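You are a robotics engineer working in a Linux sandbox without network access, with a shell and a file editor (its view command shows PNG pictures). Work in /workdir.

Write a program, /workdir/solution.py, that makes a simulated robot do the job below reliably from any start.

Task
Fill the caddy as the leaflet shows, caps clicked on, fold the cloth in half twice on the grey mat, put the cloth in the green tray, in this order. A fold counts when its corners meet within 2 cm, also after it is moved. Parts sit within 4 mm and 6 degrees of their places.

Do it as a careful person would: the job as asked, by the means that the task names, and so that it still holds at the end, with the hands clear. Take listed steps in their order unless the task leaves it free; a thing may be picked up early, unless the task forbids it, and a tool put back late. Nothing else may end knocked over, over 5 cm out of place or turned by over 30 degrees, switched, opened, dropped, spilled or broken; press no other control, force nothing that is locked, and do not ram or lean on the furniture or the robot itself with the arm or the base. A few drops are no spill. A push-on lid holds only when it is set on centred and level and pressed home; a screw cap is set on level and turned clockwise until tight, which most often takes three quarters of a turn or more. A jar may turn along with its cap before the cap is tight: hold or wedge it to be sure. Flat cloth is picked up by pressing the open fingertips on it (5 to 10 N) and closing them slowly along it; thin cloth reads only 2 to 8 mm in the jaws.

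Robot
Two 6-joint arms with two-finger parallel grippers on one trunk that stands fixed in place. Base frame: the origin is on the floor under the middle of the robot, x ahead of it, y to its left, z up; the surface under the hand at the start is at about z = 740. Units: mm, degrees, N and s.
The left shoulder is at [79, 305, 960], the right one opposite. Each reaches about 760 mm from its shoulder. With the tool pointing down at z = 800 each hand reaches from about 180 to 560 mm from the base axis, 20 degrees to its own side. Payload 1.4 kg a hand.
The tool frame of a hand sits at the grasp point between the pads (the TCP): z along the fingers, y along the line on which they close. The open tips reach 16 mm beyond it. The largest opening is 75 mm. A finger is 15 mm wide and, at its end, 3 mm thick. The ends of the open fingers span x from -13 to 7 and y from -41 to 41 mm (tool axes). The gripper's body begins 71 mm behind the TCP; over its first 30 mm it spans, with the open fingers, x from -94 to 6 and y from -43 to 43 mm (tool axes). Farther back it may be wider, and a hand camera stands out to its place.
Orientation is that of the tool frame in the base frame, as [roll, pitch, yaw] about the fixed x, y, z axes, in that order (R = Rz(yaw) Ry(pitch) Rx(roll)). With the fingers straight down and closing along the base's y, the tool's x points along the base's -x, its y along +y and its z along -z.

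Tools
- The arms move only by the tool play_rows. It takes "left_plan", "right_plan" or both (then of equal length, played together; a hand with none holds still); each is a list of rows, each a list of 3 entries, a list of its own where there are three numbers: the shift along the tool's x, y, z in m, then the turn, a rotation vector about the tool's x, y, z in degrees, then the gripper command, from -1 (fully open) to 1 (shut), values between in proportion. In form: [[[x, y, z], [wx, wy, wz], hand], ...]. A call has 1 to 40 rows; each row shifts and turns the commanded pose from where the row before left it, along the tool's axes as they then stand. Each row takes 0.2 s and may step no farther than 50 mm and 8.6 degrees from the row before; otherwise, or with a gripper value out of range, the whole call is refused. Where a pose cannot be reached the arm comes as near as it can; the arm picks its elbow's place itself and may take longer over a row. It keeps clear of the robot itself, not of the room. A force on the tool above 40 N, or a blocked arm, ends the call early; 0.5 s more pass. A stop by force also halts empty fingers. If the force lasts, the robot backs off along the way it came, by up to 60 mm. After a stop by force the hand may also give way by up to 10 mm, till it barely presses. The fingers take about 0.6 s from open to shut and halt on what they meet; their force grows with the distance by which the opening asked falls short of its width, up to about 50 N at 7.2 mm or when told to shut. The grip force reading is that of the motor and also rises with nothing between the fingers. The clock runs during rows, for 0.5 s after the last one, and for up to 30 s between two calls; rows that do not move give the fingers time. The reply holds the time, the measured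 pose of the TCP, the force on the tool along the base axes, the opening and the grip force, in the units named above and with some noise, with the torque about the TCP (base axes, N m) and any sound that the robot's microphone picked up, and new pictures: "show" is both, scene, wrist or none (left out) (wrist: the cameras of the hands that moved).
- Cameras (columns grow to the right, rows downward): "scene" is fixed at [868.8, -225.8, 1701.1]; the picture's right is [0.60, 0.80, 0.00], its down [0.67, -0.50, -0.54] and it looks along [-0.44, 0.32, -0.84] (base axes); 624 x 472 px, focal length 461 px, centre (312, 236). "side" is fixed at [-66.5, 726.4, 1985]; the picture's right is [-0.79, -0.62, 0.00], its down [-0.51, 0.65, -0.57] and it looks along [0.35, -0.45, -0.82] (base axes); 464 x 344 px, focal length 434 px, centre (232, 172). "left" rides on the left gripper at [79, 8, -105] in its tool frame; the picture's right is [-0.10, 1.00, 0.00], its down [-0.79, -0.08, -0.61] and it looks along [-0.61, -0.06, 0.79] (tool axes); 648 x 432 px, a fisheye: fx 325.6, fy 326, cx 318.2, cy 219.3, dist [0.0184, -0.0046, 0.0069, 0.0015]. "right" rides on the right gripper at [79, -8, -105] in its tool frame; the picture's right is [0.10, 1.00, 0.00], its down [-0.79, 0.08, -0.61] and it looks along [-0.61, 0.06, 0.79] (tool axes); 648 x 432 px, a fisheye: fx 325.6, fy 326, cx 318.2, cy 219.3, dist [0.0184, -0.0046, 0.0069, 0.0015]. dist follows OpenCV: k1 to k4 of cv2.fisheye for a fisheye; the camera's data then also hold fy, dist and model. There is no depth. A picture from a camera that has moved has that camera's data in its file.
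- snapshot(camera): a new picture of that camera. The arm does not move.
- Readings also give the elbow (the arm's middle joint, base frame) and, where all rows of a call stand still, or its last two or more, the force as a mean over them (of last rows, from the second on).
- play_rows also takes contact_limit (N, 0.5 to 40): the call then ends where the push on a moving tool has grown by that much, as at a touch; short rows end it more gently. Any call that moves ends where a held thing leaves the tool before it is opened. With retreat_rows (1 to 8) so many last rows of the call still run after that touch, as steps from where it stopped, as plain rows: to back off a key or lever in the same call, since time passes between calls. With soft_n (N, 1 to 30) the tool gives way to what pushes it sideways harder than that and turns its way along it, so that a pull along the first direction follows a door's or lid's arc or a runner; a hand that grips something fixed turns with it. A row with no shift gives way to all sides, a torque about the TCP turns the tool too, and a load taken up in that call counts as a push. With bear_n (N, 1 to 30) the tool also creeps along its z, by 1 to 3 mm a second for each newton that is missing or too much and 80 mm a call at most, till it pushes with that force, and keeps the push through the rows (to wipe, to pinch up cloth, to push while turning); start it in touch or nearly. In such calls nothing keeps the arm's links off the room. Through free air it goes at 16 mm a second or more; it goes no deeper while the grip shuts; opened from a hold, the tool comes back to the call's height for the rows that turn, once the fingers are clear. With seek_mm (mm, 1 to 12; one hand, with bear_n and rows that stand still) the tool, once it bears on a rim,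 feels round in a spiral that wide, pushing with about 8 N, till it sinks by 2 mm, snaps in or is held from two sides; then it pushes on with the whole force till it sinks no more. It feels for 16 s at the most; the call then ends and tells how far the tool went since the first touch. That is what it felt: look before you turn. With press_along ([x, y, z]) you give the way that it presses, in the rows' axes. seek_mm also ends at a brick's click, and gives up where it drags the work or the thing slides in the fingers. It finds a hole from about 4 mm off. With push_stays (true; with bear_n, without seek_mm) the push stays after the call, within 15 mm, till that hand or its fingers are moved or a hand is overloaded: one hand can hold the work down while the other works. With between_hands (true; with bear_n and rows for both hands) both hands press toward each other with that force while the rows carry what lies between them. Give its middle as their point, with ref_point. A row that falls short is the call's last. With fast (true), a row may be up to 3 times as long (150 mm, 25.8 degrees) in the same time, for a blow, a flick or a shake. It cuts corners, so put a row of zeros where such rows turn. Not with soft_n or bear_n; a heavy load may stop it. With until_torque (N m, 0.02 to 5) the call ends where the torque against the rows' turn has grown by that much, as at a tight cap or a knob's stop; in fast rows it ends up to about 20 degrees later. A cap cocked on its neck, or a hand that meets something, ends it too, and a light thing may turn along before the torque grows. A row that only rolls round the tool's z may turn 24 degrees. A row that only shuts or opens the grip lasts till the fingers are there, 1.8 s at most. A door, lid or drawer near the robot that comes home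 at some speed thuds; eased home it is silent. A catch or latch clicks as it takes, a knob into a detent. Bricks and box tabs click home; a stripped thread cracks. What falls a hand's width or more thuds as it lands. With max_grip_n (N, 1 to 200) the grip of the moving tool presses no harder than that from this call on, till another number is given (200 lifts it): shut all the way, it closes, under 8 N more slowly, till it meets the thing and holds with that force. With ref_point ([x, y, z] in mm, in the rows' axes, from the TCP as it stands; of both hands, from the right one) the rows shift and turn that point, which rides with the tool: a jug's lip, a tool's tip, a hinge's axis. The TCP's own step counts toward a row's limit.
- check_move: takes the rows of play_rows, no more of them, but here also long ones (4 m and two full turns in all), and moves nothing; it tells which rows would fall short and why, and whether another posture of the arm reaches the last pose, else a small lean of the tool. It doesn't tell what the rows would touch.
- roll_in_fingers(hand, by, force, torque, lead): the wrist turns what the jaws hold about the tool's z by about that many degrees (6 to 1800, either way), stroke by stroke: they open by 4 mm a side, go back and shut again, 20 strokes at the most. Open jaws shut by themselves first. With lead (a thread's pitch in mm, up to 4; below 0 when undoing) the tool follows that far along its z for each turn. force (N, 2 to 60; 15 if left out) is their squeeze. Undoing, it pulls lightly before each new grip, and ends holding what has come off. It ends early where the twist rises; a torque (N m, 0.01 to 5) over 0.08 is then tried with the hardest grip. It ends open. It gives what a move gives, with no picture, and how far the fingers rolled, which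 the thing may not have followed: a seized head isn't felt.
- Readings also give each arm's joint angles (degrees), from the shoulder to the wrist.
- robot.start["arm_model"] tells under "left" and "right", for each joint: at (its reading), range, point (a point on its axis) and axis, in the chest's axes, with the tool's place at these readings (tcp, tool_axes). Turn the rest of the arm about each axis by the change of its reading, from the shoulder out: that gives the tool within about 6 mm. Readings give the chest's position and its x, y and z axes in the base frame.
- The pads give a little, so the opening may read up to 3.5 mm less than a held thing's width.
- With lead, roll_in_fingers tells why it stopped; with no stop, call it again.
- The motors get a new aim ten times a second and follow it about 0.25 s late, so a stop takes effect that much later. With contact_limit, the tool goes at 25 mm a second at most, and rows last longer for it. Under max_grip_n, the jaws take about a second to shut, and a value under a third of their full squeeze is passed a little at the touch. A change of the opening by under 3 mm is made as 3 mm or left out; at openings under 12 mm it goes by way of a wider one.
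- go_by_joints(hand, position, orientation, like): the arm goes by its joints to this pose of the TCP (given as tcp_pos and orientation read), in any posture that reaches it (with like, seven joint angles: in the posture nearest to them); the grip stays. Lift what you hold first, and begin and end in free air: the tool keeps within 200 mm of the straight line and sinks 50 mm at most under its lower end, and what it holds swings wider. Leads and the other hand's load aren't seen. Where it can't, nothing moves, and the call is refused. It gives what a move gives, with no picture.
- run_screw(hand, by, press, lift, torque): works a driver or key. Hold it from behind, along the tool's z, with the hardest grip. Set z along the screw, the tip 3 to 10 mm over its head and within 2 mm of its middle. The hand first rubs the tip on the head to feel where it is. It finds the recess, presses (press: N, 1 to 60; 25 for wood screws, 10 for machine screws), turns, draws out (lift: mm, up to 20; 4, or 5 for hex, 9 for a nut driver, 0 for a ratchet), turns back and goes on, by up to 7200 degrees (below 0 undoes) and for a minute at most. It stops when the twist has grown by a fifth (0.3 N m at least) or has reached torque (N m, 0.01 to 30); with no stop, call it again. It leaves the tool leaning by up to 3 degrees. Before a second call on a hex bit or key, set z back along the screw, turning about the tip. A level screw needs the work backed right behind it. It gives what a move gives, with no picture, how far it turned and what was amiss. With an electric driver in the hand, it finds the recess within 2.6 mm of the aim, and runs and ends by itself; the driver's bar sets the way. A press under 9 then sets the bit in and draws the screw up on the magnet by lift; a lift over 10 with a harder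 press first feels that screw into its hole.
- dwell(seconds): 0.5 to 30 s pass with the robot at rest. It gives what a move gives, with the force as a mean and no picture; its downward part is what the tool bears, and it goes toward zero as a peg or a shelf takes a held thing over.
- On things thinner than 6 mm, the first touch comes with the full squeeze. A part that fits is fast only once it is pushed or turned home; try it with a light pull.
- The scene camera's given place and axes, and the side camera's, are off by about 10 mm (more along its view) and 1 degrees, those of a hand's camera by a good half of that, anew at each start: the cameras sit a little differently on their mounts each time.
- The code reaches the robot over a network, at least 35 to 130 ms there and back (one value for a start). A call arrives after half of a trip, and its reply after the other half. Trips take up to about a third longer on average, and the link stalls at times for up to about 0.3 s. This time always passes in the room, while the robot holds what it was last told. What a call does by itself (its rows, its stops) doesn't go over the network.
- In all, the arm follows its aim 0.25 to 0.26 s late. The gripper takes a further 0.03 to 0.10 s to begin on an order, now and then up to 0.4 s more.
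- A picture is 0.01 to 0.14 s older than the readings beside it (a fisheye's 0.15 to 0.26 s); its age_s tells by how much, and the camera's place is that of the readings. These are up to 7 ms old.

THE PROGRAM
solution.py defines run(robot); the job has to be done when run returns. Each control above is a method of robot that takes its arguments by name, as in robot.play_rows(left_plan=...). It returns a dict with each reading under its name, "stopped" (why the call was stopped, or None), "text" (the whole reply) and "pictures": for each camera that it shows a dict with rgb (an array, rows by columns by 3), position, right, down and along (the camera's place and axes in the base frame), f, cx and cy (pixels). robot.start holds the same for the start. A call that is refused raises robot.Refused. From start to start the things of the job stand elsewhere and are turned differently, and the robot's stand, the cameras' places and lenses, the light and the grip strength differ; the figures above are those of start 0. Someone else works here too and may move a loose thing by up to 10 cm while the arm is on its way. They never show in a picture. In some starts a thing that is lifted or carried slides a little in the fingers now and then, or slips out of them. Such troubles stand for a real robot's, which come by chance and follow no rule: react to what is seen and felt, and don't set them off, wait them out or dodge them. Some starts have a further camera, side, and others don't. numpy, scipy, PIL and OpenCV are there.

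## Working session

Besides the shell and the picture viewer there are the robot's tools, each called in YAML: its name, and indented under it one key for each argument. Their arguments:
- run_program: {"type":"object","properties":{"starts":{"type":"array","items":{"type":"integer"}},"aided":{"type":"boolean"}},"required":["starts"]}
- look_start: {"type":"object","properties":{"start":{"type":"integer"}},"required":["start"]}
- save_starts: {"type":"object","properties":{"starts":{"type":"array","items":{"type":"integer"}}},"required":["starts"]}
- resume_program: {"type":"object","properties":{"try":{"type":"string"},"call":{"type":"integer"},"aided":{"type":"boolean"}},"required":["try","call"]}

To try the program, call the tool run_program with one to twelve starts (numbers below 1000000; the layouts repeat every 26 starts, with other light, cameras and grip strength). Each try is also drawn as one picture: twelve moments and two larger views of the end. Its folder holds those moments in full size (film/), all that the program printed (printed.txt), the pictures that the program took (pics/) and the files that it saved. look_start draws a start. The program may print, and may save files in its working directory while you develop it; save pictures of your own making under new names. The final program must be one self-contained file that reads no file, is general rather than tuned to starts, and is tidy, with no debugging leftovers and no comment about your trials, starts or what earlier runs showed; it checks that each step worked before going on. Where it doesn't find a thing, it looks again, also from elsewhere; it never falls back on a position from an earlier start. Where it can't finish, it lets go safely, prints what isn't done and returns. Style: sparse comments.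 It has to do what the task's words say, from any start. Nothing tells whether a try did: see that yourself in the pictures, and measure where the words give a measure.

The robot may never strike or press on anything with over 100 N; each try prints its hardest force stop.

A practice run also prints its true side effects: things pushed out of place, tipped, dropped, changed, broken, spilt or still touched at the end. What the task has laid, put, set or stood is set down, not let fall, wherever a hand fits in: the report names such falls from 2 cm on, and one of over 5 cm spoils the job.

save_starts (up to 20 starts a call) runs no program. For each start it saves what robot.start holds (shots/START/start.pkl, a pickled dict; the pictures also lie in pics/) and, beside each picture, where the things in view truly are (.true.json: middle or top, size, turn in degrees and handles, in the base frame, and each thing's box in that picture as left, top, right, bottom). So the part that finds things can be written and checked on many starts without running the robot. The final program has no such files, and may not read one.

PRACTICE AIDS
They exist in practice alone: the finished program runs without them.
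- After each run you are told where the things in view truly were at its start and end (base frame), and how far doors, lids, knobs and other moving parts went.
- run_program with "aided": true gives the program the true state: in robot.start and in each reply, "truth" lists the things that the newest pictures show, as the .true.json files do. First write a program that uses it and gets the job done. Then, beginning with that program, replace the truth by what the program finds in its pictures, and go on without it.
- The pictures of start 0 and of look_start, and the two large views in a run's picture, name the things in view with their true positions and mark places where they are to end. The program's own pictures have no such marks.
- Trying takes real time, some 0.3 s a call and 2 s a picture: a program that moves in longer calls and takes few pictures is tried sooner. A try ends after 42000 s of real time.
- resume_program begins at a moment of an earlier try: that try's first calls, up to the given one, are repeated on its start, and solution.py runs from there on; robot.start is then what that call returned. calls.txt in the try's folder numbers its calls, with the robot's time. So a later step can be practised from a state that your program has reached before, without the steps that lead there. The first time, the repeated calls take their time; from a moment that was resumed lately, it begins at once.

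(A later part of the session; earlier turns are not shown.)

run_program:
  starts: [161,162,163,164,165,166,167,178,179,180]
  aided: true

```text
start 161: the program ran to its end; ended at 1189 s after 607 calls; force stops 0; side effects: none; picture: runs/216_start161/film.png
truly, at the start (base frame, mm): marker caddy middle [531.0, 163.0, 764.0], turned -99.0 degrees; black marker middle [323.0, 297.0, 755.0], turned -90.0 degrees; blue marker middle [323.0, 385.0, 755.0], turned -90.0 degrees; red marker middle [323.0, 255.0, 755.0], turned -90.0 degrees; green marker middle [323.0, 341.0, 755.0], turned -90.0 degrees; board eraser middle [517.0, 336.0, 755.0], turned -20.0 degrees; board spray bottle middle [419.0, 202.0, 798.0], turned -156.0 degrees; black marker cap middle [343.0, 101.0, 751.0], turned 99.0 degrees; blue marker cap middle [231.0, 158.0, 750.0], turned -84.0 degrees; red marker cap middle [426.0, 338.0, 750.0], turned -93.0 degrees; green marker cap middle [353.0, 176.0, 750.0], turned -27.0 degrees; cloth middle [416.0, -91.0, 744.0], its own corners [[245.0, 42.0, 743.0], [282.0, -262.0, 743.0], [587.0, -219.0, 743.0], [552.0, 67.0, 746.0]], 99% lying open; grey mat top [434.0, -105.0, 742.0], turned -90.0 degrees; tray top [625.0, -400.0, 744.0], turned -85.0 degrees
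truly, at the end (base frame, mm): marker caddy middle [531.0, 163.0, 764.0], turned -99.0 degrees; black marker middle [571.0, 224.0, 810.0], turned -109.0 degrees; blue marker middle [564.0, 179.0, 811.0], turned -138.0 degrees; red marker middle [556.0, 136.0, 811.0], turned -68.0 degrees; green marker middle [551.0, 94.0, 812.0], turned -64.0 degrees; board eraser middle [516.0, 192.0, 762.0], turned -99.0 degrees; board spray bottle middle [501.0, 107.0, 806.0], turned 180.0 degrees; black marker cap middle [571.0, 225.0, 865.0], turned 99.0 degrees; blue marker cap middle [564.0, 180.0, 865.0], turned 163.0 degrees; red marker cap middle [556.0, 137.0, 866.0], turned -160.0 degrees; green marker cap middle [551.0, 94.0, 866.0], turned -171.0 degrees; cloth middle [630.0, -426.0, 748.0], its own corners [[706.0, -492.0, 753.0], [706.0, -493.0, 750.0], [695.0, -496.0, 752.0], [708.0, -487.0, 753.0]], 27% lying open; grey mat top [434.0, -105.0, 742.0], turned -90.0 degrees; tray top [617.0, -408.0, 744.0], turned -87.0 degrees
calls 607 real 1421

start 162: the program ran to its end; ended at 1282 s after 659 calls; force stops 0; side effects: none; picture: runs/216_start162/film.png
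truly, at the start (base frame, mm): marker caddy middle [545.0, 317.0, 763.0], turned 88.0 degrees; black marker middle [323.0, 397.0, 755.0], turned -90.0 degrees; blue marker middle [323.0, 485.0, 755.0], turned -90.0 degrees; red marker middle [323.0, 355.0, 755.0], turned -90.0 degrees; green marker middle [323.0, 441.0, 755.0], turned -90.0 degrees; board eraser middle [494.0, 482.0, 755.0], turned 7.0 degrees; board spray bottle middle [415.0, 212.0, 798.0], turned 90.0 degrees; black marker cap middle [208.0, 421.0, 750.0], turned -66.0 degrees; blue marker cap middle [341.0, 232.0, 750.0], turned -174.0 degrees; red marker cap middle [415.0, 297.0, 750.0], turned -3.0 degrees; green marker cap middle [333.0, 305.0, 750.0], turned -129.0 degrees; cloth middle [410.0, 6.0, 744.0], its own corners [[239.0, 139.0, 743.0], [276.0, -165.0, 743.0], [581.0, -122.0, 743.0], [546.0, 165.0, 743.0]], 99% lying open; grey mat top [434.0, -5.0, 742.0], turned -90.0 degrees; tray top [505.0, -336.0, 744.0], turned -95.0 degrees; green tray middle [505.0, -336.0, 755.0], turned -95.0 degrees
truly, at the end (base frame, mm): marker caddy middle [541.0, 317.0, 763.0], turned 68.0 degrees; black marker middle [490.0, 267.0, 810.0], turned -128.0 degrees; blue marker middle [504.0, 307.0, 810.0], turned -128.0 degrees; red marker middle [522.0, 348.0, 810.0], turned -121.0 degrees; green marker middle [539.0, 389.0, 810.0], turned -105.0 degrees; board eraser middle [550.0, 283.0, 761.0], turned 69.0 degrees; board spray bottle middle [581.0, 366.0, 804.0], turned 64.0 degrees; black marker cap middle [490.0, 267.0, 864.0], turned 159.0 degrees; blue marker cap middle [504.0, 307.0, 864.0], turned -96.0 degrees; red marker cap middle [522.0, 348.0, 864.0], turned 134.0 degrees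; green marker cap middle [539.0, 389.0, 864.0], turned 118.0 degrees; cloth middle [512.0, -352.0, 748.0], its own corners [[578.0, -430.0, 748.0], [571.0, -429.0, 747.0], [572.0, -429.0, 745.0], [575.0, -431.0, 754.0]], 26% lying open; grey mat top [434.0, -5.0, 742.0], turned -90.0 degrees; tray top [505.0, -337.0, 744.0], turned -96.0 degrees
calls 659 real 1455

start 163: the program ran to its end; ended at 1227 s after 620 calls; force stops 0; side effects: none; picture: runs/216_start163/film.png
truly, at the start (base frame, mm): marker caddy middle [600.0, 240.0, 763.0], turned -34.0 degrees; black marker middle [373.0, 347.0, 755.0], turned -90.0 degrees; blue marker middle [373.0, 435.0, 755.0], turned -90.0 degrees; red marker middle [373.0, 305.0, 755.0], turned -90.0 degrees; green marker middle [373.0, 391.0, 755.0], turned -90.0 degrees; board eraser middle [492.0, 425.0, 755.0], turned 103.0 degrees; board spray bottle middle [419.0, 254.0, 798.0], turned -165.0 degrees; black marker cap middle [304.0, 213.0, 750.0], turned -160.0 degrees; blue marker cap middle [267.0, 444.0, 750.0], turned -97.0 degrees; red marker cap middle [596.0, 382.0, 750.0], turned 16.0 degrees; green marker cap middle [416.0, 181.0, 750.0], turned -50.0 degrees; cloth middle [500.0, -75.0, 744.0], its own corners [[331.0, 61.0, 743.0], [363.0, -243.0, 743.0], [669.0, -206.0, 743.0], [639.0, 81.0, 743.0]], 99% lying open; grey mat top [484.0, -55.0, 742.0], turned -90.0 degrees; tray top [533.0, -362.0, 744.0], turned -83.0 degrees
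truly, at the end (base frame, mm): marker caddy middle [600.0, 240.0, 763.0], turned -34.0 degrees; black marker middle [562.0, 301.0, 810.0], turned -39.0 degrees; blue marker middle [598.0, 277.0, 810.0], turned -53.0 degrees; red marker middle [634.0, 253.0, 810.0], turned -46.0 degrees; green marker middle [671.0, 228.0, 810.0], turned -51.0 degrees; board eraser middle [566.0, 238.0, 761.0], turned -33.0 degrees; board spray bottle middle [637.0, 189.0, 804.0], turned 162.0 degrees; black marker cap middle [562.0, 301.0, 864.0], turned -129.0 degrees; blue marker cap middle [598.0, 277.0, 864.0], turned -106.0 degrees; red marker cap middle [634.0, 253.0, 864.0], turned -151.0 degrees; green marker cap middle [671.0, 228.0, 864.0], turned -141.0 degrees; cloth middle [535.0, -382.0, 749.0], its own corners [[623.0, -438.0, 760.0], [618.0, -439.0, 755.0], [619.0, -432.0, 751.0], [621.0, -431.0, 760.0]], 26% lying open; grey mat top [484.0, -55.0, 742.0], turned -90.0 degrees; tray top [533.0, -362.0, 744.0], turned -84.0 degrees
calls 620 real 1376

start 164: the program ran to its end; ended at 1198 s after 603 calls; force stops 0; side effects: none; picture: runs/216_start164/film.png
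truly, at the start (base frame, mm): marker caddy middle [509.0, 365.0, 763.0], turned -87.0 degrees; black marker middle [373.0, 447.0, 755.0], turned -90.0 degrees; blue marker middle [373.0, 535.0, 755.0], turned -90.0 degrees; red marker middle [373.0, 405.0, 755.0], turned -90.0 degrees; green marker middle [373.0, 491.0, 755.0], turned -90.0 degrees; board eraser middle [637.0, 502.0, 755.0], turned -116.0 degrees; board spray bottle middle [415.0, 343.0, 798.0], turned -106.0 degrees; black marker cap middle [613.0, 318.0, 750.0], turned 94.0 degrees; blue marker cap middle [420.0, 271.0, 750.0], turned -88.0 degrees; red marker cap middle [431.0, 579.0, 750.0], turned -26.0 degrees; green marker cap middle [342.0, 284.0, 750.0], turned -119.0 degrees; cloth middle [509.0, 49.0, 744.0], its own corners [[362.0, 208.0, 743.0], [348.0, -97.0, 743.0], [656.0, -105.0, 743.0], [670.0, 183.0, 743.0]], 98% lying open; grey mat top [484.0, 45.0, 742.0], turned -90.0 degrees; tray top [582.0, -289.0, 744.0], turned -89.0 degrees
truly, at the end (base frame, mm): marker caddy middle [509.0, 365.0, 763.0], turned -87.0 degrees; black marker middle [536.0, 432.0, 810.0], turned -127.0 degrees; blue marker middle [538.0, 389.0, 810.0], turned -116.0 degrees; red marker middle [540.0, 345.0, 810.0], turned -23.0 degrees; green marker middle [541.0, 300.0, 810.0], turned -42.0 degrees; board eraser middle [487.0, 393.0, 761.0], turned 93.0 degrees; board spray bottle middle [493.0, 302.0, 804.0], turned 175.0 degrees; black marker cap middle [536.0, 432.0, 864.0], turned 159.0 degrees; blue marker cap middle [538.0, 389.0, 864.0], turned -178.0 degrees; red marker cap middle [540.0, 345.0, 864.0], turned -141.0 degrees; green marker cap middle [541.0, 300.0, 864.0], turned 144.0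 degrees; cloth middle [594.0, -295.0, 749.0], its own corners [[665.0, -368.0, 752.0], [662.0, -366.0, 750.0], [663.0, -368.0, 745.0], [665.0, -369.0, 754.0]], 26% lying open; grey mat top [484.0, 45.0, 742.0], turned -90.0 degrees; tray top [582.0, -289.0, 744.0], turned -89.0 degrees
calls 603 real 1367

start 165: the program ran to its end; ended at 1314 s after 660 calls; force stops 0; side effects: none; picture: runs/216_start165/film.png
truly, at the start (base frame, mm): marker caddy middle [582.0, 322.0, 763.0], turned 65.0 degrees; black marker middle [373.0, 397.0, 755.0], turned -90.0 degrees; blue marker middle [373.0, 485.0, 755.0], turned -90.0 degrees; red marker middle [373.0, 355.0, 755.0], turned -90.0 degrees; green marker middle [373.0, 441.0, 755.0], turned -90.0 degrees; board eraser middle [562.0, 470.0, 755.0], turned -5.0 degrees; board spray bottle middle [333.0, 272.0, 798.0], turned -104.0 degrees; black marker cap middle [276.0, 460.0, 750.0], turned 119.0 degrees; blue marker cap middle [436.0, 239.0, 750.0], turned 45.0 degrees; red marker cap middle [266.0, 327.0, 750.0], turned -142.0 degrees; green marker cap middle [263.0, 205.0, 750.0], turned -49.0 degrees; cloth middle [459.0, -14.0, 744.0], its own corners [[303.0, 136.0, 743.0], [307.0, -169.0, 743.0], [615.0, -159.0, 743.0], [611.0, 129.0, 743.0]], 100% lying open; grey mat top [484.0, -5.0, 742.0], turned -90.0 degrees; tray top [659.0, -333.0, 744.0], turned -99.0 degrees
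truly, at the end (base frame, mm): marker caddy middle [582.0, 322.0, 763.0], turned 65.0 degrees; black marker middle [527.0, 275.0, 810.0], turned -131.0 degrees; blue marker middle [545.0, 315.0, 810.0], turned -131.0 degrees; red marker middle [564.0, 355.0, 810.0], turned -129.0 degrees; green marker middle [583.0, 394.0, 810.0], turned -103.0 degrees; board eraser middle [589.0, 291.0, 761.0], turned 64.0 degrees; board spray bottle middle [628.0, 369.0, 804.0], turned -115.0 degrees; black marker cap middle [527.0, 275.0, 864.0], turned 129.0 degrees; blue marker cap middle [545.0, 315.0, 864.0], turned 148.0 degrees; red marker cap middle [564.0, 355.0, 864.0], turned 164.0 degrees; green marker cap middle [583.0, 394.0, 864.0], turned 174.0 degrees; cloth middle [648.0, -341.0, 749.0], its own corners [[714.0, -419.0, 748.0], [709.0, -419.0, 747.0], [712.0, -421.0, 745.0], [716.0, -419.0, 751.0]], 26% lying open; grey mat top [484.0, -5.0, 742.0], turned -90.0 degrees; tray top [645.0, -326.0, 744.0], turned -98.0 degrees
calls 660 real 1474

start 166: the program ran to its end; ended at 1275 s after 607 calls; force stops 0; side effects: none; picture: runs/216_start166/film.png
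truly, at the start (base frame, mm): marker caddy middle [579.0, 254.0, 763.0], turned -179.0 degrees; black marker middle [373.0, 397.0, 755.0], turned -90.0 degrees; blue marker middle [373.0, 485.0, 755.0], turned -90.0 degrees; red marker middle [373.0, 355.0, 755.0], turned -90.0 degrees; green marker middle [373.0, 441.0, 755.0], turned -90.0 degrees; board eraser middle [529.0, 449.0, 755.0], turned -17.0 degrees; board spray bottle middle [423.0, 208.0, 798.0], turned -63.0 degrees; black marker cap middle [666.0, 360.0, 750.0], turned -51.0 degrees; blue marker cap middle [280.0, 279.0, 750.0], turned -36.0 degrees; red marker cap middle [370.0, 283.0, 750.0], turned -145.0 degrees; green marker cap middle [334.0, 205.0, 750.0], turned -9.0 degrees; cloth middle [518.0, -1.0, 744.0], its own corners [[345.0, 129.0, 743.0], [386.0, -174.0, 743.0], [691.0, -126.0, 741.0], [652.0, 160.0, 743.0]], 99% lying open; grey mat top [484.0, -5.0, 742.0], turned -90.0 degrees; tray top [676.0, -319.0, 744.0], turned -76.0 degrees
truly, at the end (base frame, mm): marker caddy middle [579.0, 254.0, 763.0], turned -179.0 degrees; black marker middle [646.0, 224.0, 810.0], turned -45.0 degrees; blue marker middle [601.0, 225.0, 810.0], turned -44.0 degrees; red marker middle [558.0, 224.0, 810.0], turned -57.0 degrees; green marker middle [513.0, 223.0, 810.0], turned -133.0 degrees; board eraser middle [605.0, 275.0, 761.0], turned 1.0 degrees; board spray bottle middle [520.0, 275.0, 804.0], turned -150.0 degrees; black marker cap middle [646.0, 224.0, 864.0], turned 77.0 degrees; blue marker cap middle [601.0, 225.0, 864.0], turned 127.0 degrees; red marker cap middle [558.0, 224.0, 864.0], turned -105.0 degrees; green marker cap middle [513.0, 223.0, 864.0], turned 80.0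 degrees; cloth middle [678.0, -336.0, 749.0], its own corners [[764.0, -392.0, 748.0], [763.0, -394.0, 747.0], [763.0, -391.0, 745.0], [763.0, -386.0, 749.0]], 26% lying open; grey mat top [484.0, -5.0, 742.0], turned -90.0 degrees; tray top [667.0, -338.0, 744.0], turned -78.0 degrees
calls 607 real 1500

start 167: the program ran to its end; ended at 1384 s after 690 calls; force stops 0; side effects: none; picture: runs/216_start167/film.png
truly, at the start (base frame, mm): marker caddy middle [539.0, 300.0, 763.0], turned -90.0 degrees; black marker middle [373.0, 397.0, 755.0], turned -90.0 degrees; blue marker middle [373.0, 485.0, 755.0], turned -90.0 degrees; red marker middle [373.0, 355.0, 755.0], turned -90.0 degrees; green marker middle [373.0, 441.0, 755.0], turned -90.0 degrees; board eraser middle [629.0, 298.0, 755.0], turned -92.0 degrees; board spray bottle middle [408.0, 210.0, 798.0], turned -75.0 degrees; black marker cap middle [654.0, 428.0, 750.0], turned -149.0 degrees; blue marker cap middle [272.0, 336.0, 750.0], turned 53.0 degrees; red marker cap middle [321.0, 265.0, 750.0], turned 180.0 degrees; green marker cap middle [325.0, 205.0, 750.0], turned -41.0 degrees; cloth middle [458.0, 2.0, 744.0], its own corners [[303.0, 154.0, 743.0], [305.0, -152.0, 743.0], [613.0, -145.0, 743.0], [612.0, 144.0, 743.0]], 100% lying open; grey mat top [484.0, -5.0, 742.0], turned -90.0 degrees; tray top [663.0, -322.0, 744.0], turned -97.0 degrees
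truly, at the end (base frame, mm): marker caddy middle [504.0, 301.0, 763.0], turned -90.0 degrees; black marker middle [534.0, 367.0, 810.0], turned -137.0 degrees; blue marker middle [535.0, 323.0, 810.0], turned -67.0 degrees; red marker middle [535.0, 280.0, 810.0], turned -104.0 degrees; green marker middle [535.0, 236.0, 810.0], turned -55.0 degrees; board eraser middle [485.0, 328.0, 761.0], turned 90.0 degrees; board spray bottle middle [483.0, 242.0, 804.0], turned -153.0 degrees; black marker cap middle [534.0, 367.0, 864.0], turned 118.0 degrees; blue marker cap middle [535.0, 323.0, 864.0], turned 170.0 degrees; red marker cap middle [535.0, 280.0, 864.0], turned 170.0 degrees; green marker cap middle [535.0, 236.0, 864.0], turned -153.0 degrees; cloth middle [656.0, -338.0, 749.0], its own corners [[717.0, -414.0, 762.0], [721.0, -416.0, 761.0], [712.0, -416.0, 756.0], [719.0, -413.0, 763.0]], 26% lying open; grey mat top [484.0, -5.0, 742.0], turned -90.0 degrees; tray top [648.0, -322.0, 744.0], turned -97.0 degrees
calls 690 real 1589

start 178: the program ran to its end; ended at 1269 s after 634 calls; force stops 0; side effects: none; picture: runs/216_start178/film.png
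truly, at the start (base frame, mm): marker caddy middle [589.0, 200.0, 763.0], turned -90.0 degrees; black marker middle [423.0, 297.0, 755.0], turned -90.0 degrees; blue marker middle [423.0, 385.0, 755.0], turned -90.0 degrees; red marker middle [423.0, 255.0, 755.0], turned -90.0 degrees; green marker middle [423.0, 341.0, 755.0], turned -90.0 degrees; board eraser middle [595.0, 369.0, 755.0], turned -155.0 degrees; board spray bottle middle [480.0, 180.0, 798.0], turned -35.0 degrees; black marker cap middle [350.0, 95.0, 750.0], turned 29.0 degrees; blue marker cap middle [322.0, 309.0, 750.0], turned 0.0 degrees; red marker cap middle [674.0, 239.0, 750.0], turned 13.0 degrees; green marker cap middle [475.0, 123.0, 750.0], turned -176.0 degrees; cloth middle [582.0, -85.0, 744.0], its own corners [[408.0, 44.0, 743.0], [451.0, -259.0, 743.0], [755.0, -209.0, 741.0], [715.0, 77.0, 743.0]], 99% lying open; grey mat top [534.0, -105.0, 742.0], turned -90.0 degrees; tray top [609.0, -443.0, 744.0], turned -91.0 degrees
truly, at the end (base frame, mm): marker caddy middle [589.0, 200.0, 763.0], turned -90.0 degrees; black marker middle [619.0, 265.0, 810.0], turned -66.0 degrees; blue marker middle [619.0, 223.0, 810.0], turned -102.0 degrees; red marker middle [620.0, 178.0, 810.0], turned -116.0 degrees; green marker middle [620.0, 134.0, 810.0], turned -55.0 degrees; board eraser middle [569.0, 227.0, 761.0], turned 90.0 degrees; board spray bottle middle [570.0, 138.0, 804.0], turned -65.0 degrees; black marker cap middle [619.0, 265.0, 864.0], turned 171.0 degrees; blue marker cap middle [619.0, 223.0, 864.0], turned 160.0 degrees; red marker cap middle [620.0, 178.0, 864.0], turned 147.0 degrees; green marker cap middle [620.0, 134.0, 864.0], turned -119.0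 degrees; cloth middle [600.0, -465.0, 750.0], its own corners [[684.0, -531.0, 746.0], [664.0, -531.0, 745.0], [670.0, -525.0, 745.0], [686.0, -526.0, 749.0]], 26% lying open; grey mat top [534.0, -105.0, 742.0], turned -90.0 degrees; tray top [592.0, -441.0, 744.0], turned -93.0 degrees
calls 634 real 1525

start 179: the program ran to its end; ended at 1360 s after 664 calls; force stops 0; side effects: none; picture: runs/216_start179/film.png
truly, at the start (base frame, mm): marker caddy middle [540.0, 184.0, 763.0], turned -91.0 degrees; black marker middle [373.0, 297.0, 755.0], turned -90.0 degrees; blue marker middle [373.0, 385.0, 755.0], turned -90.0 degrees; red marker middle [373.0, 255.0, 755.0], turned -90.0 degrees; green marker middle [373.0, 341.0, 755.0], turned -90.0 degrees; board eraser middle [633.0, 368.0, 755.0], turned -149.0 degrees; board spray bottle middle [518.0, 320.0, 798.0], turned -155.0 degrees; black marker cap middle [306.0, 106.0, 750.0], turned 169.0 degrees; blue marker cap middle [408.0, 153.0, 750.0], turned 133.0 degrees; red marker cap middle [688.0, 108.0, 750.0], turned 177.0 degrees; green marker cap middle [425.0, 99.0, 750.0], turned -174.0 degrees; cloth middle [439.0, -120.0, 744.0], its own corners [[269.0, 13.0, 741.0], [304.0, -290.0, 743.0], [609.0, -248.0, 743.0], [576.0, 38.0, 743.0]], 99% lying open; grey mat top [484.0, -105.0, 742.0], turned -90.0 degrees; tray top [595.0, -416.0, 744.0], turned -98.0 degrees
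truly, at the end (base frame, mm): marker caddy middle [540.0, 184.0, 763.0], turned -92.0 degrees; black marker middle [572.0, 249.0, 810.0], turned -83.0 degrees; blue marker middle [570.0, 205.0, 810.0], turned -60.0 degrees; red marker middle [570.0, 161.0, 810.0], turned -83.0 degrees; green marker middle [569.0, 117.0, 810.0], turned -34.0 degrees; board eraser middle [521.0, 211.0, 761.0], turned 89.0 degrees; board spray bottle middle [517.0, 124.0, 804.0], turned 96.0 degrees; black marker cap middle [572.0, 249.0, 864.0], turned 180.0 degrees; blue marker cap middle [570.0, 205.0, 864.0], turned -136.0 degrees; red marker cap middle [570.0, 161.0, 864.0], turned -81.0 degrees; green marker cap middle [569.0, 117.0, 864.0], turned -131.0 degrees; cloth middle [585.0, -433.0, 749.0], its own corners [[644.0, -514.0, 757.0], [648.0, -512.0, 757.0], [652.0, -501.0, 750.0], [648.0, -510.0, 758.0]], 26% lying open; grey mat top [484.0, -105.0, 742.0], turned -90.0 degrees; tray top [580.0, -419.0, 744.0], turned -100.0 degrees
calls 664 real 1605

start 180: the program ran to its end; ended at 1280 s after 651 calls; force stops 0; side effects: none; picture: runs/216_start180/film.png
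truly, at the start (base frame, mm): marker caddy middle [494.0, 211.0, 763.0], turned -103.0 degrees; black marker middle [323.0, 297.0, 755.0], turned -90.0 degrees; blue marker middle [323.0, 385.0, 755.0], turned -90.0 degrees; red marker middle [323.0, 255.0, 755.0], turned -90.0 degrees; green marker middle [323.0, 341.0, 755.0], turned -90.0 degrees; board eraser middle [544.0, 371.0, 755.0], turned -23.0 degrees; board spray bottle middle [612.0, 156.0, 798.0], turned 4.0 degrees; black marker cap middle [314.0, 115.0, 750.0], turned 28.0 degrees; blue marker cap middle [235.0, 128.0, 750.0], turned -21.0 degrees; red marker cap middle [294.0, 151.0, 750.0], turned -113.0 degrees; green marker cap middle [276.0, 432.0, 750.0], turned -65.0 degrees; cloth middle [481.0, -129.0, 744.0], its own corners [[315.0, 10.0, 743.0], [340.0, -294.0, 743.0], [647.0, -263.0, 741.0], [623.0, 24.0, 743.0]], 99% lying open; grey mat top [434.0, -105.0, 742.0], turned -90.0 degrees; tray top [644.0, -424.0, 744.0], turned -105.0 degrees; leaflet middle [771.0, 180.0, 873.0], turned -95.0 degrees
truly, at the end (base frame, mm): marker caddy middle [494.0, 211.0, 763.0], turned -103.0 degrees; black marker middle [538.0, 270.0, 810.0], turned -129.0 degrees; blue marker middle [528.0, 226.0, 810.0], turned -59.0 degrees; red marker middle [519.0, 183.0, 810.0], turned -74.0 degrees; green marker middle [508.0, 140.0, 810.0], turned -57.0 degrees; board eraser middle [481.0, 244.0, 761.0], turned 77.0 degrees; board spray bottle middle [460.0, 157.0, 804.0], turned -46.0 degrees; black marker cap middle [538.0, 270.0, 864.0], turned 128.0 degrees; blue marker cap middle [528.0, 226.0, 864.0], turned 147.0 degrees; red marker cap middle [519.0, 183.0, 864.0], turned -127.0 degrees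; green marker cap middle [508.0, 140.0, 864.0], turned -168.0 degrees; cloth middle [621.0, -441.0, 747.0], its own corners [[676.0, -528.0, 748.0], [675.0, -531.0, 747.0], [676.0, -527.0, 745.0], [673.0, -519.0, 751.0]], 27% lying open; grey mat top [434.0, -105.0, 742.0], turned -90.0 degrees; tray top [624.0, -428.0, 744.0], turned -106.0 degrees
calls 651 real 1499
```

```bash
cd /workdir && python3 t162.py 216 | cut -c1-200; for s in 178; do echo == $s; sed -n '/^FOLD_ONCE/,$p' runs/216_start$s/out.txt | grep -v -E "refit|^@" | cut -c1-130; done; grep -c scooped runs/216_*/out.txt | sed 's/runs.216_start//;s/.out.txt//' | tr '\n' ' '; grep -E "JUMP" runs/216_start16[27]/out.txt | grep -v tray | cut -c1-120
```

```text
VF 216.161  L5  r1 t6  F1  -9, -6| -6,  5 r  3, -4,  8 dc1   1, -2 up  -6, -9, 3| -4, -3, 2|-18, -3, 5 F2   1,  0, 3| -1,  0, 2| -3,  1, 5  6/ 4 E 16/16
VF 216.179  L23 r1 t6  F1   0, -6| -8,  0 r -1,  0,  1 dc1   1,  1 up -15, -6, 3| -6, -4,10|-30, -4, 9 F2  -4, -4, 5|  1, -4, 5| -4, -1, 7  8/ 5 E 17/15
VF 216.164  L8  l1 t12 F1  -8, -9|-11,  1 r  0, -1,  1 dc1  -2,  0 up  -5, -2, 5| -5, -6, 4|-21, -5, 8 F2  -2, -1, 4| -4, -6, 3| -1, -1, 8  8/ 7 E  9/ 4
VF 216.163  L7  l1 t24 F1  -7, -9| -4,  3 r -1, -1, -2 dc1   1, -3 up  -6,  3, 6|  0, -1, 7|-25,  2, 8 F2   4,  5, 4|  1, -1, 3| -1,  6, 7  9/ 8 E 12/ 9
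VF 216.165  L9  l1 t21 F1  -8, -8|-14,  6 r -1,  0,  0 dc1   2,  1 up -11,  1, 6|-11, -4, 6|-28,  0, 9 F2  -4,  0, 5| -6, -6, 4| -4,  1, 8 10/ 9 E  8/ 7
VF 216.162  L6  l1 t15 F1 -11,-11|-13,  0 r  0,  0,  2 dc1   5, -2 up  -5, -5, 7| -1, -7, 7| -9,-11, 8 F2   2,  2, 9| -1, -7, 7|  0,  1,13 13/10 E 10/ 7
VF 216.167  L11 l1 t18 F1  -9,-10|-11,  1 r  0,  0,  1 dc1   7, -5 up  -4, -9, 5|  1, -6, 5|-25, -6, 9 F2  -2,-11, 5|  3, -6, 4| -3,  0, 8 12/11 E 10/ 9
VF 216.180  L24 r1 t6  F1   1, -6| -7, -3 r  2, -1,  3 dc1   5, 12 up -11,  4, 5| -6,  6, 5|-27, -3, 9 F2  -7,  4, 5| -4,  5, 4|-11,  6, 8 15/12 E 13/12
VF 216.178  L22 l1 t34 F1  -7, -4| -5,  6 r  0, -2, 22 dc1   5,  1 up   3, 10, 2| -1,  4, 2|-23, 14,17 F2  13,  4, 2| -1,  4, 1|  1,  4,18 20/14 E 23/23
VF 216.166  L10 l1 t24 F1  -8, -5| -9,  4 r  0, -1,  2 dc1   5,  1 up  -1,-12, 5| -2,  1, 6| -7, -1, 9 F2  -1,-12, 4| -2,  1, 4| -5,  2, 9 16/15 E  8/ 8
== 178
FOLD_ONCE    491 c3    4, 169,  1|   -7,  -4,  8|   -5,   6,  9| 297 308 top 12 75.0 74.8 
checkpoint 491 fold-once
end left     494 c3    4, 169,  1|   -7,  -4,  8|   -5,   6,  9| 297 308 top 12 40.9 74.8 err -2.6,-1.3
     pin [29.  1.] [36. -1.]
     pinch left tilt 21 z -0.7 1.9 -> -1.2 inner slid 11.2 opening 2.6
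scooped      501 c3  -33, 151,  6|    4,   3, 23|    2,  10, 10| 276 282 top 29 2.6 74.8 
raised       503 c3  -55, 129, 65|    0,  -2, 22|    2,  10, 10| 257 266 top 87 2.4 74.8 
   blue 0.00 21
   inset -31 34 excess 1
target       505 c3 -147,   9, 82|    5,   2, 23|    0,  11, 10| 170 172 top 105 2.4 74.8 err 4.9,-0.3
   shifted [8. 5.] truly [ 3.  6.  3. 17.]
laid34       509 c3 -101, -72, 12|  -30,  63, 31|    0,   7, 10|  -29,  50, 11| SPREAD 76 xy 70 top 32 2.4 74.8 
above        521 c3  -78, -96, 18|    9,   5,  2|    2,   3,  2|   -6,  26, 17| SPREAD 32 xy 27 top 22 42.5 74.8 
    c23 [4. 4.] outmost [6. 5.] top [-1. 10.] [-26.   8.]
above        533 c3  -77,-103, 19|    8,   5,  3|    2,   3,  2|   -5,  19, 18| SPREAD 27 xy 20 top 21 42.5 74.8 
    c23 [4. 4.] outmost [5. 4.] top [-17.   7.] [-19.   5.]
above        548 c3  -68,-120, 19|   12,  -7,  2|    2,   3,  1|    4,   2, 18| SPREAD 20 xy 14 top 20 42.5 75.0 
    c23 [4. 4.] outmost [15.  5.] top [6. 4.] [0. 4.]
FOLD_AGAIN   551 c3  -68,-120, 19|   12,  -7,  2|    2,   3,  1|    4,   2, 18| SPREAD 20 xy 14 top 20 42.5 75.0 
checkpoint 551 fold-again
   JUMP 559 tray [ 608. -443.  744.] [ 569. -430.  744.]
   JUMP 559 green tray [ 608. -443.  755.] [ 569. -430.  755.]
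   tray tilt 0 [ 4. -3.] -1 -> -7 (-8)
stack        566 c3  -68,-120, 19|   12,  -7,  2|    2,   3,  1|    4,   2, 18| SPREAD 20 xy 14 top 20 42.5 70.0 err 4.9,-1.3 1.3,
     pin [31. 18.] [35.  4.]
     pinch right tilt 26 z -0.1 -0.6 -> -0.6 inner slid -31.0 opening 3.7
stack        580 c3  -49,-121, 15|   15,  -8,  7|    0,  -1,  3|   17,  -4, 14| SPREAD 22 xy 17 top 21 42.5 69.7 err -1.1,-6.3 8.6
     pin [32.  8.] [31.  7.]
     pinch right tilt 26 z -0.3 -1.4 -> -1.2 inner slid -28.3 opening 4.0
gripped      589 c3  -60,-123,  5|    5, -12,  5|   -1,   2,  2|    4,  -6,  4| SPREAD 16 xy 15 top 24 42.5 4.0 
lifted       593 c3  -70,-107, 80|    5, -10,  9|   -1,   2,  1|    4,  -5,  6| SPREAD 16 xy 13 top 90 75.0 4.0 
   blue 0.00 21
   drape skew -8 tilt 39
down         595 c3  174,-402, 17|    8,  -8,  8|   -1,   2,  1|    6,  -3,  5| SPREAD 15 xy 14 top 33 75.0 4.0 
freed        597 c3  181,-392, 14|   11,  -7,  9|   -6,  -5,  9|   11,   2, 10| SPREAD 18 xy 18 top 29 75.0 27.9 
aslant       603 c3  181,-392, 14|   11,  -7,  9|   -6,  -5,  9|   11,   2, 10| SPREAD 18 xy 18 top 29 75.0 75.0 
    height 20 lag 10 -10 [ 2. 11. 11. 12.]
patted       614 c3  187,-392,  7|   13,  -5,  0|   -6,  -7,  0|   17,   2,  4| SPREAD 25 xy 25 top 24 75.0 0.0 
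aslant       620 c3  187,-392,  7|   13,  -5,  0|   -6,  -7,  0|   17,   2,  4| SPREAD 25 xy 25 top 24 75.0 74.8 
    height 5 lag 8 -7 [1. 1. 1. 5.]
   JUMP 626 tray [ 569. -430.  744.] [ 590. -441.  744.]
   JUMP 626 green tray [ 569. -430.  755.] [ 590. -441.  755.]
   tray tilt 0 [-17.   1.] -7 -> -3 (-1)
STOW         634 c3  216,-392,  7|   15,  -4,  1|   -5,  -7,  0|   16,   2,  4| SPREAD 23 xy 23 top 24 75.0 74.8 
checkpoint 634 stow
161:1 162:1 163:1 164:1 165:1 166:1 167:1 178:1 179:1 180:1 runs/216_start167/out.txt:   JUMP 91 marker caddy [532. 301. 779.] [504. 301. 779.]
```

```bash
cd /workdir && grep -E "site|^far|^  at" runs/216_start178/out.txt | cut -c1-110; cat t188.py | head -20; python3 - <<'E'
import pickle
f=open('runs/216_start162/log.pkl','rb');last=None
while True:
    try:n,name,kw,r=pickle.load(f)
    except EOFError:break
    for t in r.get('truth') or []:
        if t['name']=='marker caddy':
            v={k:t[k] for k in t if k in('centre','yaw','turn','yaw_deg','turn_deg')}
            if str(v)!=last: print(n,name,v,r.get('left_tcp_pos'),r.get('right_tcp_pos')) if not last or 1 else 0
            last=str(v)
E
```

```text
   site [-30.  22.] -10 left
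far left     458 c3   35, 148,  1| -127,  18,237|  -89,  51,232| 269 308 top 245 1.5 2.4 err 2.3,1.2
far right    459 c3   35, 148,  1| -127,  18,237|  -89,  51,232| 269 308 top 245 1.5 2.4 err 1.2,-1.6
  at [ 37. 149.] [ -34. -154.]
far left     461 c3    7, 169,  1| -186,  32,168| -134,  61,163| 268 307 top 176 1.5 2.4 err 2.9,1.0
far right    462 c3    7, 169,  1| -186,  32,168| -134,  61,163| 268 307 top 176 1.5 2.4 err 1.8,-1.3
  at [ 10. 170.] [ -77. -127.]
far left     464 c3    4, 169,  1|  -81,   4, 65|  -81,  42, 59| 271 308 top 72 1.5 2.4 err 2.6,-0.2
far right    465 c3    4, 169,  1|  -81,   4, 65|  -81,  42, 59| 271 308 top 72 1.5 2.4 err 1.0,-0.6
  at [  7. 169.] [ -75. -129.]
import sys,glob,os
os.chdir('/workdir/tmp'); sys.path.insert(0,'/workdir')
from solution import *
import solution
class R: n=0; truth={}
F=[f for r in sys.argv[1:] for f in glob.glob(f'/workdir/runs/{r}_*/ck_*fold-once*')]; rows=[]
for f in F:
    s=int(f.split('start')[1].split('/')[0])
    try: b=Folder.__new__(Folder); b.__dict__.update(undump(f,R()))
    except Exception as e: continue
    if b.mat.p[1]>25: continue
    o=[]
    for new in (1,):
        solution.K=lambda k,d: new if k=='new' else d
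        edge,arm=b.site(); m=b.mat.inv()*edge
        left,right=edge.carry(np.array([[0,SIDE/2,0],[0,-SIDE/2,0]]))
        try: t='%.0f'%slant(b.astride(arm,left,edge.R@heading(-135),1,35.5,2)[0])
        except Stuck: t='-'
        o.append('%s %3.0f %3.0f %3.0f pick %2s land %2.0f |'%(arm.side[0],*m.p[:2],bearing(m.R[:,0]),t,slant(b.posture(arm,right,edge.R@heading(-45),1,width=60,twists=(-15,0,15)))))
    rows.append((s%26,s,b.mat.p[:2].round(),*o))
0 start {'centre': [545.0, 317.0, 763.0], 'yaw': 88.0} [268.5, 329.9, 968.3] [273.2, -16.7, 968.0]
92 play_rows {'centre': [534.0, 318.0, 777.0], 'yaw': 89.0} [505.7, 317.9, 797.3] [210.3, -371.7, 1096.0]
93 play_rows {'centre': [534.0, 318.0, 778.0], 'yaw': 89.0} [505.8, 318.1, 797.5] [210.3, -371.7, 1096.0]
94 play_rows {'centre': [539.0, 318.0, 778.0], 'yaw': 68.0} [512.5, 328.9, 797.7] [210.3, -371.7, 1096.0]
95 play_rows {'centre': [541.0, 318.0, 779.0], 'yaw': 68.0} [514.8, 326.0, 797.8] [210.3, -371.7, 1096.0]
96 play_rows {'centre': [542.0, 317.0, 781.0], 'yaw': 68.0} [515.8, 325.2, 799.3] [210.3, -371.7, 1096.0]
97 play_rows {'centre': [541.0, 317.0, 764.0], 'yaw': 68.0} [513.7, 327.3, 781.2] [210.3, -371.7, 1096.0]
99 play_rows {'centre': [541.0, 317.0, 763.0], 'yaw': 68.0} [515.8, 327.6, 784.0] [210.3, -371.7, 1096.0]
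```

```bash
cd /workdir && cat > t191.py <<'E'
import sys,glob,os
os.chdir('/workdir/tmp'); sys.path.insert(0,'/workdir')
from solution import *
class R: n=0; truth={}
for pat in sys.argv[1:]:
  for f in glob.glob(f'/workdir/runs/{pat}/ck_*fold-once*'):
    b=Folder.__new__(Folder); b.__dict__.update(undump(f,R())); self=b
    options, nearest = [], min(445, self.mat.p[0] + 20)
    for arm, x, y, yaw in product(self.arms, (0,-15, -30), (-8, 7, 22), (0, -10, 10)):
            edge = self.mat * flat(x, y, 0, yaw)
            left, right = edge.carry(np.array([[0, SIDE / 2, 0], [0, -SIDE / 2, 0]]))
            tilt = lambda arm, spot, yaw, facing, *leans: slant(self.posture(arm, spot, edge.R @ heading(yaw), facing, *leans, width=60, twists=(-15, 0, 15)))
            cost = (x / 6) ** 4 + .3 * (y - 7) ** 2 + 2 * yaw ** 2 + 4 * max(nearest - right[0], 0) ** 2 + .7 * max(right[0] - 520, 0) ** 2
            if arm is self.left:
                cost += 4 * max(nearest - left[0], 0) ** 2
            else:
                cost += 25 * max(self.mat.p[1] + 70, 0) + 1.5 * max(norm((left - SHOULDER['right'])[:2]) - 505, 0) ** 2
            with suppress(Stuck):
                    tilts = np.array([tilt(self.left, left + 20 * heading(60), 45, -1), 2.5 * tilt(arm, left, -135, 1, [0]), tilt(arm, right, -45, 1)])
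                    options.append((round(cost + tilts @ tilts + 15 * max(tilts[2] - 32, 0) ** 2), arm.side, x,y,yaw, round(cost), tilts.round().tolist(), round(norm((left - SHOULDER['right'])[:2]))))
    print(f.split('/')[3], b.mat.p[:2].round(), round(bearing(b.mat.R[:,0])))
    for side in ('left','right'):
        for o in sorted(o for o in options if o[1]==side)[:2]: print('  ',o)
E
python3 t191.py 216_start178 214_start1036 214_start1010 2>&1 | tail -20; for f in runs/{18,19,20,21}*_start*/out.txt; do s=${f##*start}; s=${s%%/*}; if [ $((s%26)) = 22 ]; then echo $f $(grep site $f); fi; done | wc -l; python3 t162.py $(seq 165 216) 2>/dev/null | grep L22 | cut -c1-22,50-62,118-200
```

```text
216_start178 [510. -74.] 0
   (3617, 'left', -30, 22, -10, 892, [9.0, 30.0, 37.0], 599)
   (4346, 'left', -15, 22, -10, 307, [11.0, 37.0, 40.0], 611)
   (4116, 'right', -30, -8, 10, 2701, [3.0, 37.0, 0.0], 540)
   (5509, 'right', -15, -8, 10, 3448, [6.0, 45.0, 0.0], 551)
214_start1036 [504. -86.] 0
   (3558, 'left', -30, 22, -10, 892, [12.0, 30.0, 36.0], 587)
   (3964, 'left', -30, 22, 0, 692, [28.0, 15.0, 39.0], 569)
   (3044, 'right', -30, -8, 10, 1629, [3.0, 37.0, 0.0], 527)
   (4028, 'right', -15, -8, 10, 1967, [6.0, 45.0, 0.0], 538)
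214_start1010 [504. -92.] 0
   (3702, 'left', -30, 22, -10, 892, [12.0, 30.0, 37.0], 583)
   (3964, 'left', -30, 22, 0, 692, [28.0, 15.0, 39.0], 565)
   (2799, 'right', -30, -8, 10, 1384, [3.0, 37.0, 0.0], 523)
   (3655, 'right', -15, -8, 10, 1594, [6.0, 45.0, 0.0], 534)
8
```

```bash
cd /workdir && for r in $(ls runs | cut -d_ -f1 | sort -un | awk '$1>=165'); do python3 t162.py $r 2>/dev/null; done > tmp/all.txt; wc -l tmp/all.txt; grep " L22" tmp/all.txt | cut -c1-24,50-66,120-200; python3 - <<'E'
import re,collections
D=collections.defaultdict(list)
for l in open('/workdir/tmp/all.txt'):
    m=re.search(r'(\d+)\.(\d+) +L(\d+) +([lr]).* E +(\d+)/',l)
    if m and int(m[1]) not in (200,208,211) and int(m[1])>=178: D[int(m[3])].append(m[4]*(m[4]=='r')+m[5])
for k in sorted(D): print(k,' '.join(D[k]))
E
```

```text
229 tmp/all.txt
V 165.48   L22 r1 t6  F1,  4 dc1   3,  0 , -4, 7| -2, -5,10 14/10 E 20/18
V 171.1010 L22 r1 t6  F1,  4 dc1   2,  3 , -4, 4| -3, -4, 6 15/14 E 31/30
V 182.126  L22 r1 t6  F1,  2 dc1   9,  8 ,  4, 2| -3,  1,16 23/15 E 13/ 6
V2 183.1010 L22 r1 t6  F6,  4 dc1   2,  20, -3, 5| -5, -4, 8 11/10 E 11/10
Vf 211.152  L22 r1 t6  F1,  6 dc1   3,  33, -3, 4|-18,  9,17 26/20 E 26/20
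V0 212.1010 L22 r1 t6  F7,  4 dc1   5,  50,  1, 2| -4,  1, 6  8/ 7 E 11/ 9
V1 212.1036 L22 l1 t34 F8, 21 dc1   8,  50,  4, 4| -6, 31,18 36/35 E 27/24
VF 214.1036 L22 r1 t6  F3, 11 dc1   3,  43, -1, 2| -8, 13,23 28/24 E 19/17
VT 214.1010 L22 r1 t6  F6,  4 dc1   0, 127,  0, 3| -8, -4, 6 19/18 E 10/10
VF 216.178  L22 l1 t34 F2, 22 dc1   5,  11,  4, 1|  1,  4,18 20/14 E 23/23
0 6 16 10
1 r10 r16 r249 r15 r30 r104 r22 r20 r22 r253 r13 r249 r24 r19 r23
2 8 16
3 28 8 13
4 9 11
5 r14 r11 r9 r17 r12 r8 r14 r12 r16
6 9 19 31 9 21 10 23 10 12 10 12 10
7 14 7 12
8 13 10 9
9 12 21 8 13 8 8
10 11 8
11 18 12 12 10
12 8 10 14 43 12
13 4 23 8 8 10
14 11 270 11
15 3 8 10 11 9 14 17
16 r28 r16 r15 r6 r11 r10 r10 r17 r10
17 8 7 20 15 18 13 9 11 8
18 19 10 16 11 18 12
19 12 9 10 23
20 14 21 11 12 13 16 23 31 11 18 12 17
21 39 14 8 7 7 7
22 r13 r11 r11 27 r19 r10 23
23 r19 r15 r15 r16 r15 r10 r58 r10 r17
24 r15 r19 r13 r16 r21 r11 r12 r13
25 7 22 8 27 11 8 9 10
```

```bash
cd /workdir && cat > t192.py <<'E'
import glob,re,sys
for r in sys.argv[1:]:
  for f in sorted(glob.glob(f'runs/{r}_*/out.txt')):
    T=open(f).read().splitlines(); s=int(f.split('start')[1].split('/')[0])
    site=[l for l in T if 'site' in l]
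    if not site: continue
    A=[re.sub(r'[ .]+',' ',l).replace('[ ','[').replace(' ]',']').replace('outmost','o').replace('top','t').replace(' c30','') for l in T if l.startswith('    c30')]
    ra=[l.split('|')[1].replace(' ','') for l in T if l.startswith('raised')]
    print(site[0].split()[-1][0],r,s,'L%d'%(s%26),' ;'.join(A),'| r',ra[-1:])
E
python3 t192.py 214 215 216 | sort | cut -c1-190
```

```text
l 215 1000 L12  [3 -2] o [1 -1] t [-11 -3] [-11 -2] | r ['1,-2,2']
l 215 1001 L13  [2 -2] o [1 -1] t [-12 -1] [-11 0] | r ['-1,0,1']
l 215 1002 L14  [3 -2] o [1 -1] t [-10 -0] [-10 0] | r ['-1,0,0']
l 215 1003 L15  [2 -2] o [0 -1] t [-14 -0] [-14 -1] | r ['0,0,1']
l 215 1005 L17  [2 -2] o [0 -1] t [-12 -3] [-12 -3] | r ['1,-2,3']
l 215 1006 L18  [2 -2] o [2 1] t [-8 -3] [-11 -3] | r ['2,-3,7']
l 215 1008 L20  [2 -2] o [-0 -0] t [-13 -1] [-14 -1] | r ['0,0,1']
l 215 1009 L21  [2 -1] o [-0 -1] t [-9 1] [-6 -0] | r ['0,-1,-1']
l 215 1013 L25  [3 -2] o [2 -1] t [-10 -3] [-10 -3] | r ['3,-5,-4']
l 216 162 L6  [2 -2] o [0 -2] t [-14 -2] [-16 -1] | r ['0,0,2']
l 216 163 L7  [2 -1] o [-0 -1] t [-11 -2] [-11 -2] | r ['-1,-1,-2']
l 216 164 L8  [3 -3] o [2 -2] t [-11 -0] [-12 -1] | r ['0,-1,1']
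l 216 165 L9  [2 -2] o [1 -2] t [-11 -2] [-11 -1] | r ['-1,0,0']
l 216 166 L10  [3 -1] o [1 -1] t [-10 1] [-9 2] | r ['0,-1,2']
l 216 167 L11  [2 -3] o [1 -2] t [-12 -2] [-13 -2] | r ['0,0,1']
l 216 178 L22  [2 -1] o [0 -0] t [-8 1] [-8 -0] | r ['0,-2,22']
r 214 1004 L16  [2 -2] o [1 0] t [-10 1] [-11 1] | r ['-4,2,1']
r 214 1010 L22  [2 -3] o [-0 -1] t [-11 -3] [-11 -3] | r ['8,-6,4']
r 214 1011 L23  [1 -2] o [-0 -1] t [-11 3] [-10 2] | r ['2,-2,13']
r 214 1012 L24  [3 -1] o [1 -1] t [-8 -5] [-8 -5] | r ['0,-1,2']
r 214 1015 L1  [40 -40] o [48 -50] t [45 -49] [47 -51] ; [40 -40] o [47 -49] t [44 -48] [46 -50] ; [40 -40] o [47 -49] t [45 -49] [47 -51] | r ['23,-60,85']
r 214 1019 L5  [2 -2] o [-0 -1] t [-10 0] [-9 1] | r ['6,-6,6']
r 214 1030 L16  [2 -2] o [-1 -1] t [-9 -2] [-8 -3] | r ['4,-4,2']
r 214 1036 L22  [3 -2] o [2 -2] t [-4 -6] [-3 -7] | r ['21,-13,11']
r 214 1037 L23  [1 -2] o [0 -1] t [-12 1] [-12 0] | r ['-3,1,0']
r 214 1038 L24  [2 -2] o [0 -1] t [-8 1] [-7 0] | r ['2,-2,5']
r 214 1045 L5  [2 -2] o [1 -1] t [-4 0] [-3 2] | r ['-1,1,3']
r 214 1067 L1  [2 -2] o [-0 -2] t [-7 -5] [-7 -6] | r ['1,-1,3']
r 215 1015 L1  [3 -1] o [1 -1] t [-8 -4] [-7 -5] | r ['1,-2,13']
r 215 1041 L1  [3 -1] o [0 -1] t [-9 -4] [-8 -5] | r ['10,-13,17']
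r 215 1067 L1  [2 -1] o [-0 -1] t [-21 2] [-22 4] ; [2 -1] o [1 -1] t [-4 -1] [-4 -3] | r ['-4,2,5']
r 216 161 L5  [3 -2] o [2 -1] t [-9 2] [-10 3] | r ['3,-4,8']
r 216 179 L23  [2 -2] o [1 -1] t [-5 -4] [-5 -4] | r ['-1,0,1']
r 216 180 L24  [2 -3] o [1 -2] t [-5 -3] [-5 -4] | r ['2,-1,3']
```

```bash
cd /workdir && cat > tmp/e.py <<'E'
from ed import *
sub('src/m_cloth.py',"15 * max(tilts[2] - 32, 0) ** 2","100 * max(tilts[2] - 32, 0) ** 2")
E
PYTHONPATH=. python3 tmp/e.py; ./var.sh none "[dict(n='F')]" dbg cdbg cgo; sed -i 's/if b.mat.p\[1\]>25: continue/if b.mat.p[1]>25 and 0: continue/' t188.py; python3 t188.py 215 216 212 2>&1 | cut -c1-70; python3 build.py final; python3 - <<'E'
import ast,collections,re
src=open('/workdir/solution.py').read(); t=ast.parse(src)
print(len(src.splitlines()),'lines; comments:',[l.strip() for l in src.splitlines() if '#' in l][:10], max(map(len,src.splitlines())))
words=collections.Counter(re.findall(r'\w+',src))
for n in ast.walk(t):
    if isinstance(n,(ast.FunctionDef,ast.ClassDef)) and words[n.name]<2 and not n.name.startswith('__'): print('unused def',n.name)
    if isinstance(n,ast.FunctionDef):
        st={x.id for x in ast.walk(n) if isinstance(x,ast.Name) and isinstance(x.ctx,ast.Store)}|{a.arg for a in n.args.args}
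        ld={x.id for x in ast.walk(n) if isinstance(x,ast.Name) and isinstance(x.ctx,ast.Load)}
        if st-ld-{'_','self'}: print(n.name,st-ld-{'_','self'})
for n in t.body:
    if isinstance(n,ast.Assign):
        for x in ast.walk(n.targets[0]):
            if isinstance(x,ast.Name) and words[x.id]<2: print('unused const',x.id)
    if isinstance(n,(ast.Import,ast.ImportFrom)):
        for a in n.names:
            if words[a.asname or a.name]<2: print('unused import',a.name)
print([w for w in ('log','tell','truth','K','open','pickle') if re.search(r'(?<![.\w])%s\('%w,src)])
E
cat src/n_run.py
```

```text
1 1015 [ 600. -236.] r -30  -8  -0 pick 15 land  3 |
1 1015 [ 600. -236.] r -30  -8  -0 pick 15 land  3 |
1 1041 [ 594. -230.] r -30  -8   0 pick 15 land  3 |
1 1041 [ 594. -230.] r -30  -8   0 pick 15 land  3 |
1 1067 [ 594. -218.] r -30  -8  10 pick  5 land  7 |
5 161 [426. -98.] r   0  -8  10 pick  4 land  0 |
5 1019 [ 426. -104.] r   0  -8  10 pick  4 land  0 |
5 1045 [ 426. -116.] r   0  -8  10 pick  4 land  0 |
6 162 [414.   4.] l  15   7  -0 pick  4 land 13 |
7 163 [492. -50.] l   0  22  -0 pick  4 land 24 |
8 164 [468.  52.] l -15   7   0 pick  4 land 12 |
9 165 [444.  -2.] l  15  22  -0 pick  4 land 22 |
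10 166 [456.  -2.] l   0  -8   0 pick  4 land 24 |
11 167 [468.  10.] l -15   7   0 pick  4 land 19 |
12 1000 [516. 100.] l -15   7  -0 pick  4 land 15 |
13 1001 [456.  46.] l   0   7   0 pick  4 land 15 |
14 1002 [450. -38.] l   0  22   0 pick  4 land 25 |
15 1003 [474. -56.] l -15   7   0 pick  4 land 24 |
16 1004 [ 402. -104.] r   0   7  10 pick  4 land  0 |
16 1030 [408. -98.] r   0   7  10 pick  4 land  0 |
17 1005 [492. -62.] l -15   7  -0 pick  4 land 24 |
18 1006 [558.   4.] l -30  22   0 pick 10 land 31 |
20 1008 [366.  10.] l  15  22   0 pick  4 land 19 |
21 1009 [486. -80.] l -15   7   0 pick  4 land 24 |
22 178 [510. -74.] r -30  -8  10 pick 24 land  0 |
22 1010 [504. -92.] r -30  -8  10 pick 24 land  0 |
22 1036 [504. -86.] r -30  -8  10 pick 21 land  0 |
23 179 [468. -80.] r -15  -8  10 pick  5 land  4 |
23 1011 [462. -86.] r -15  -8  10 pick  5 land  3 |
23 1037 [456. -86.] r -15  -8  10 pick  5 land  4 |
24 180 [420. -98.] r   0   7  10 pick  4 land  0 |
24 1012 [ 414. -116.] r  15   7  -0 pick  - land  0 |
24 1038 [432. -98.] r   0   7  10 pick  4 land  0 |
25 1013 [462. -50.] l -15  -8   0 pick  4 land 28 |
2579 lines; comments: [] 183
unused def run
rescue {'attempt'}
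bring {'attempt'}
place {'attempt'}
unused import ndimage
[]
class Job(Folder):
    def survey(self):
        self.calibrate()
        self.furnish()

    def clear_off(self):
        for arm in self.arms:
            with suppress(Stuck):
                self.park(arm)
        self.park(self.left)

    def give_up(self):
        """Sets down whatever the hands hold, and takes them away."""
        self.rescue()
        arms = [arm for arm in self.arms if not arm.held and HELD < arm.opening < 9]
        with suppress(Stuck):
            if arms:
                self.carry({arm: [arm.tool().shifted((MAT + 35 - self.tip(arm)[2]) * UP)] for arm in arms})
        for arm in arms:
            with suppress(Stuck):
                self.grip(arm, 40)
                self.rise(arm)
        with suppress(Stuck):
            self.clear_off()


def run(robot):
    job = Job(robot)
    steps = {'finding the things': job.survey, 'filling the caddy': job.fill, 'the first fold': job.fold_once,
             'the second fold': job.fold_again, 'putting the cloth into the tray': job.stow}
    for k, step in enumerate(steps.values()):
        try:
            step()
            job.clear_off()
        except Stuck as trouble:
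            job.give_up()
            print(f'Stopped, as {trouble}. Not done: ' + ', '.join(list(steps)[k:]))
            return
    print('Done')
```

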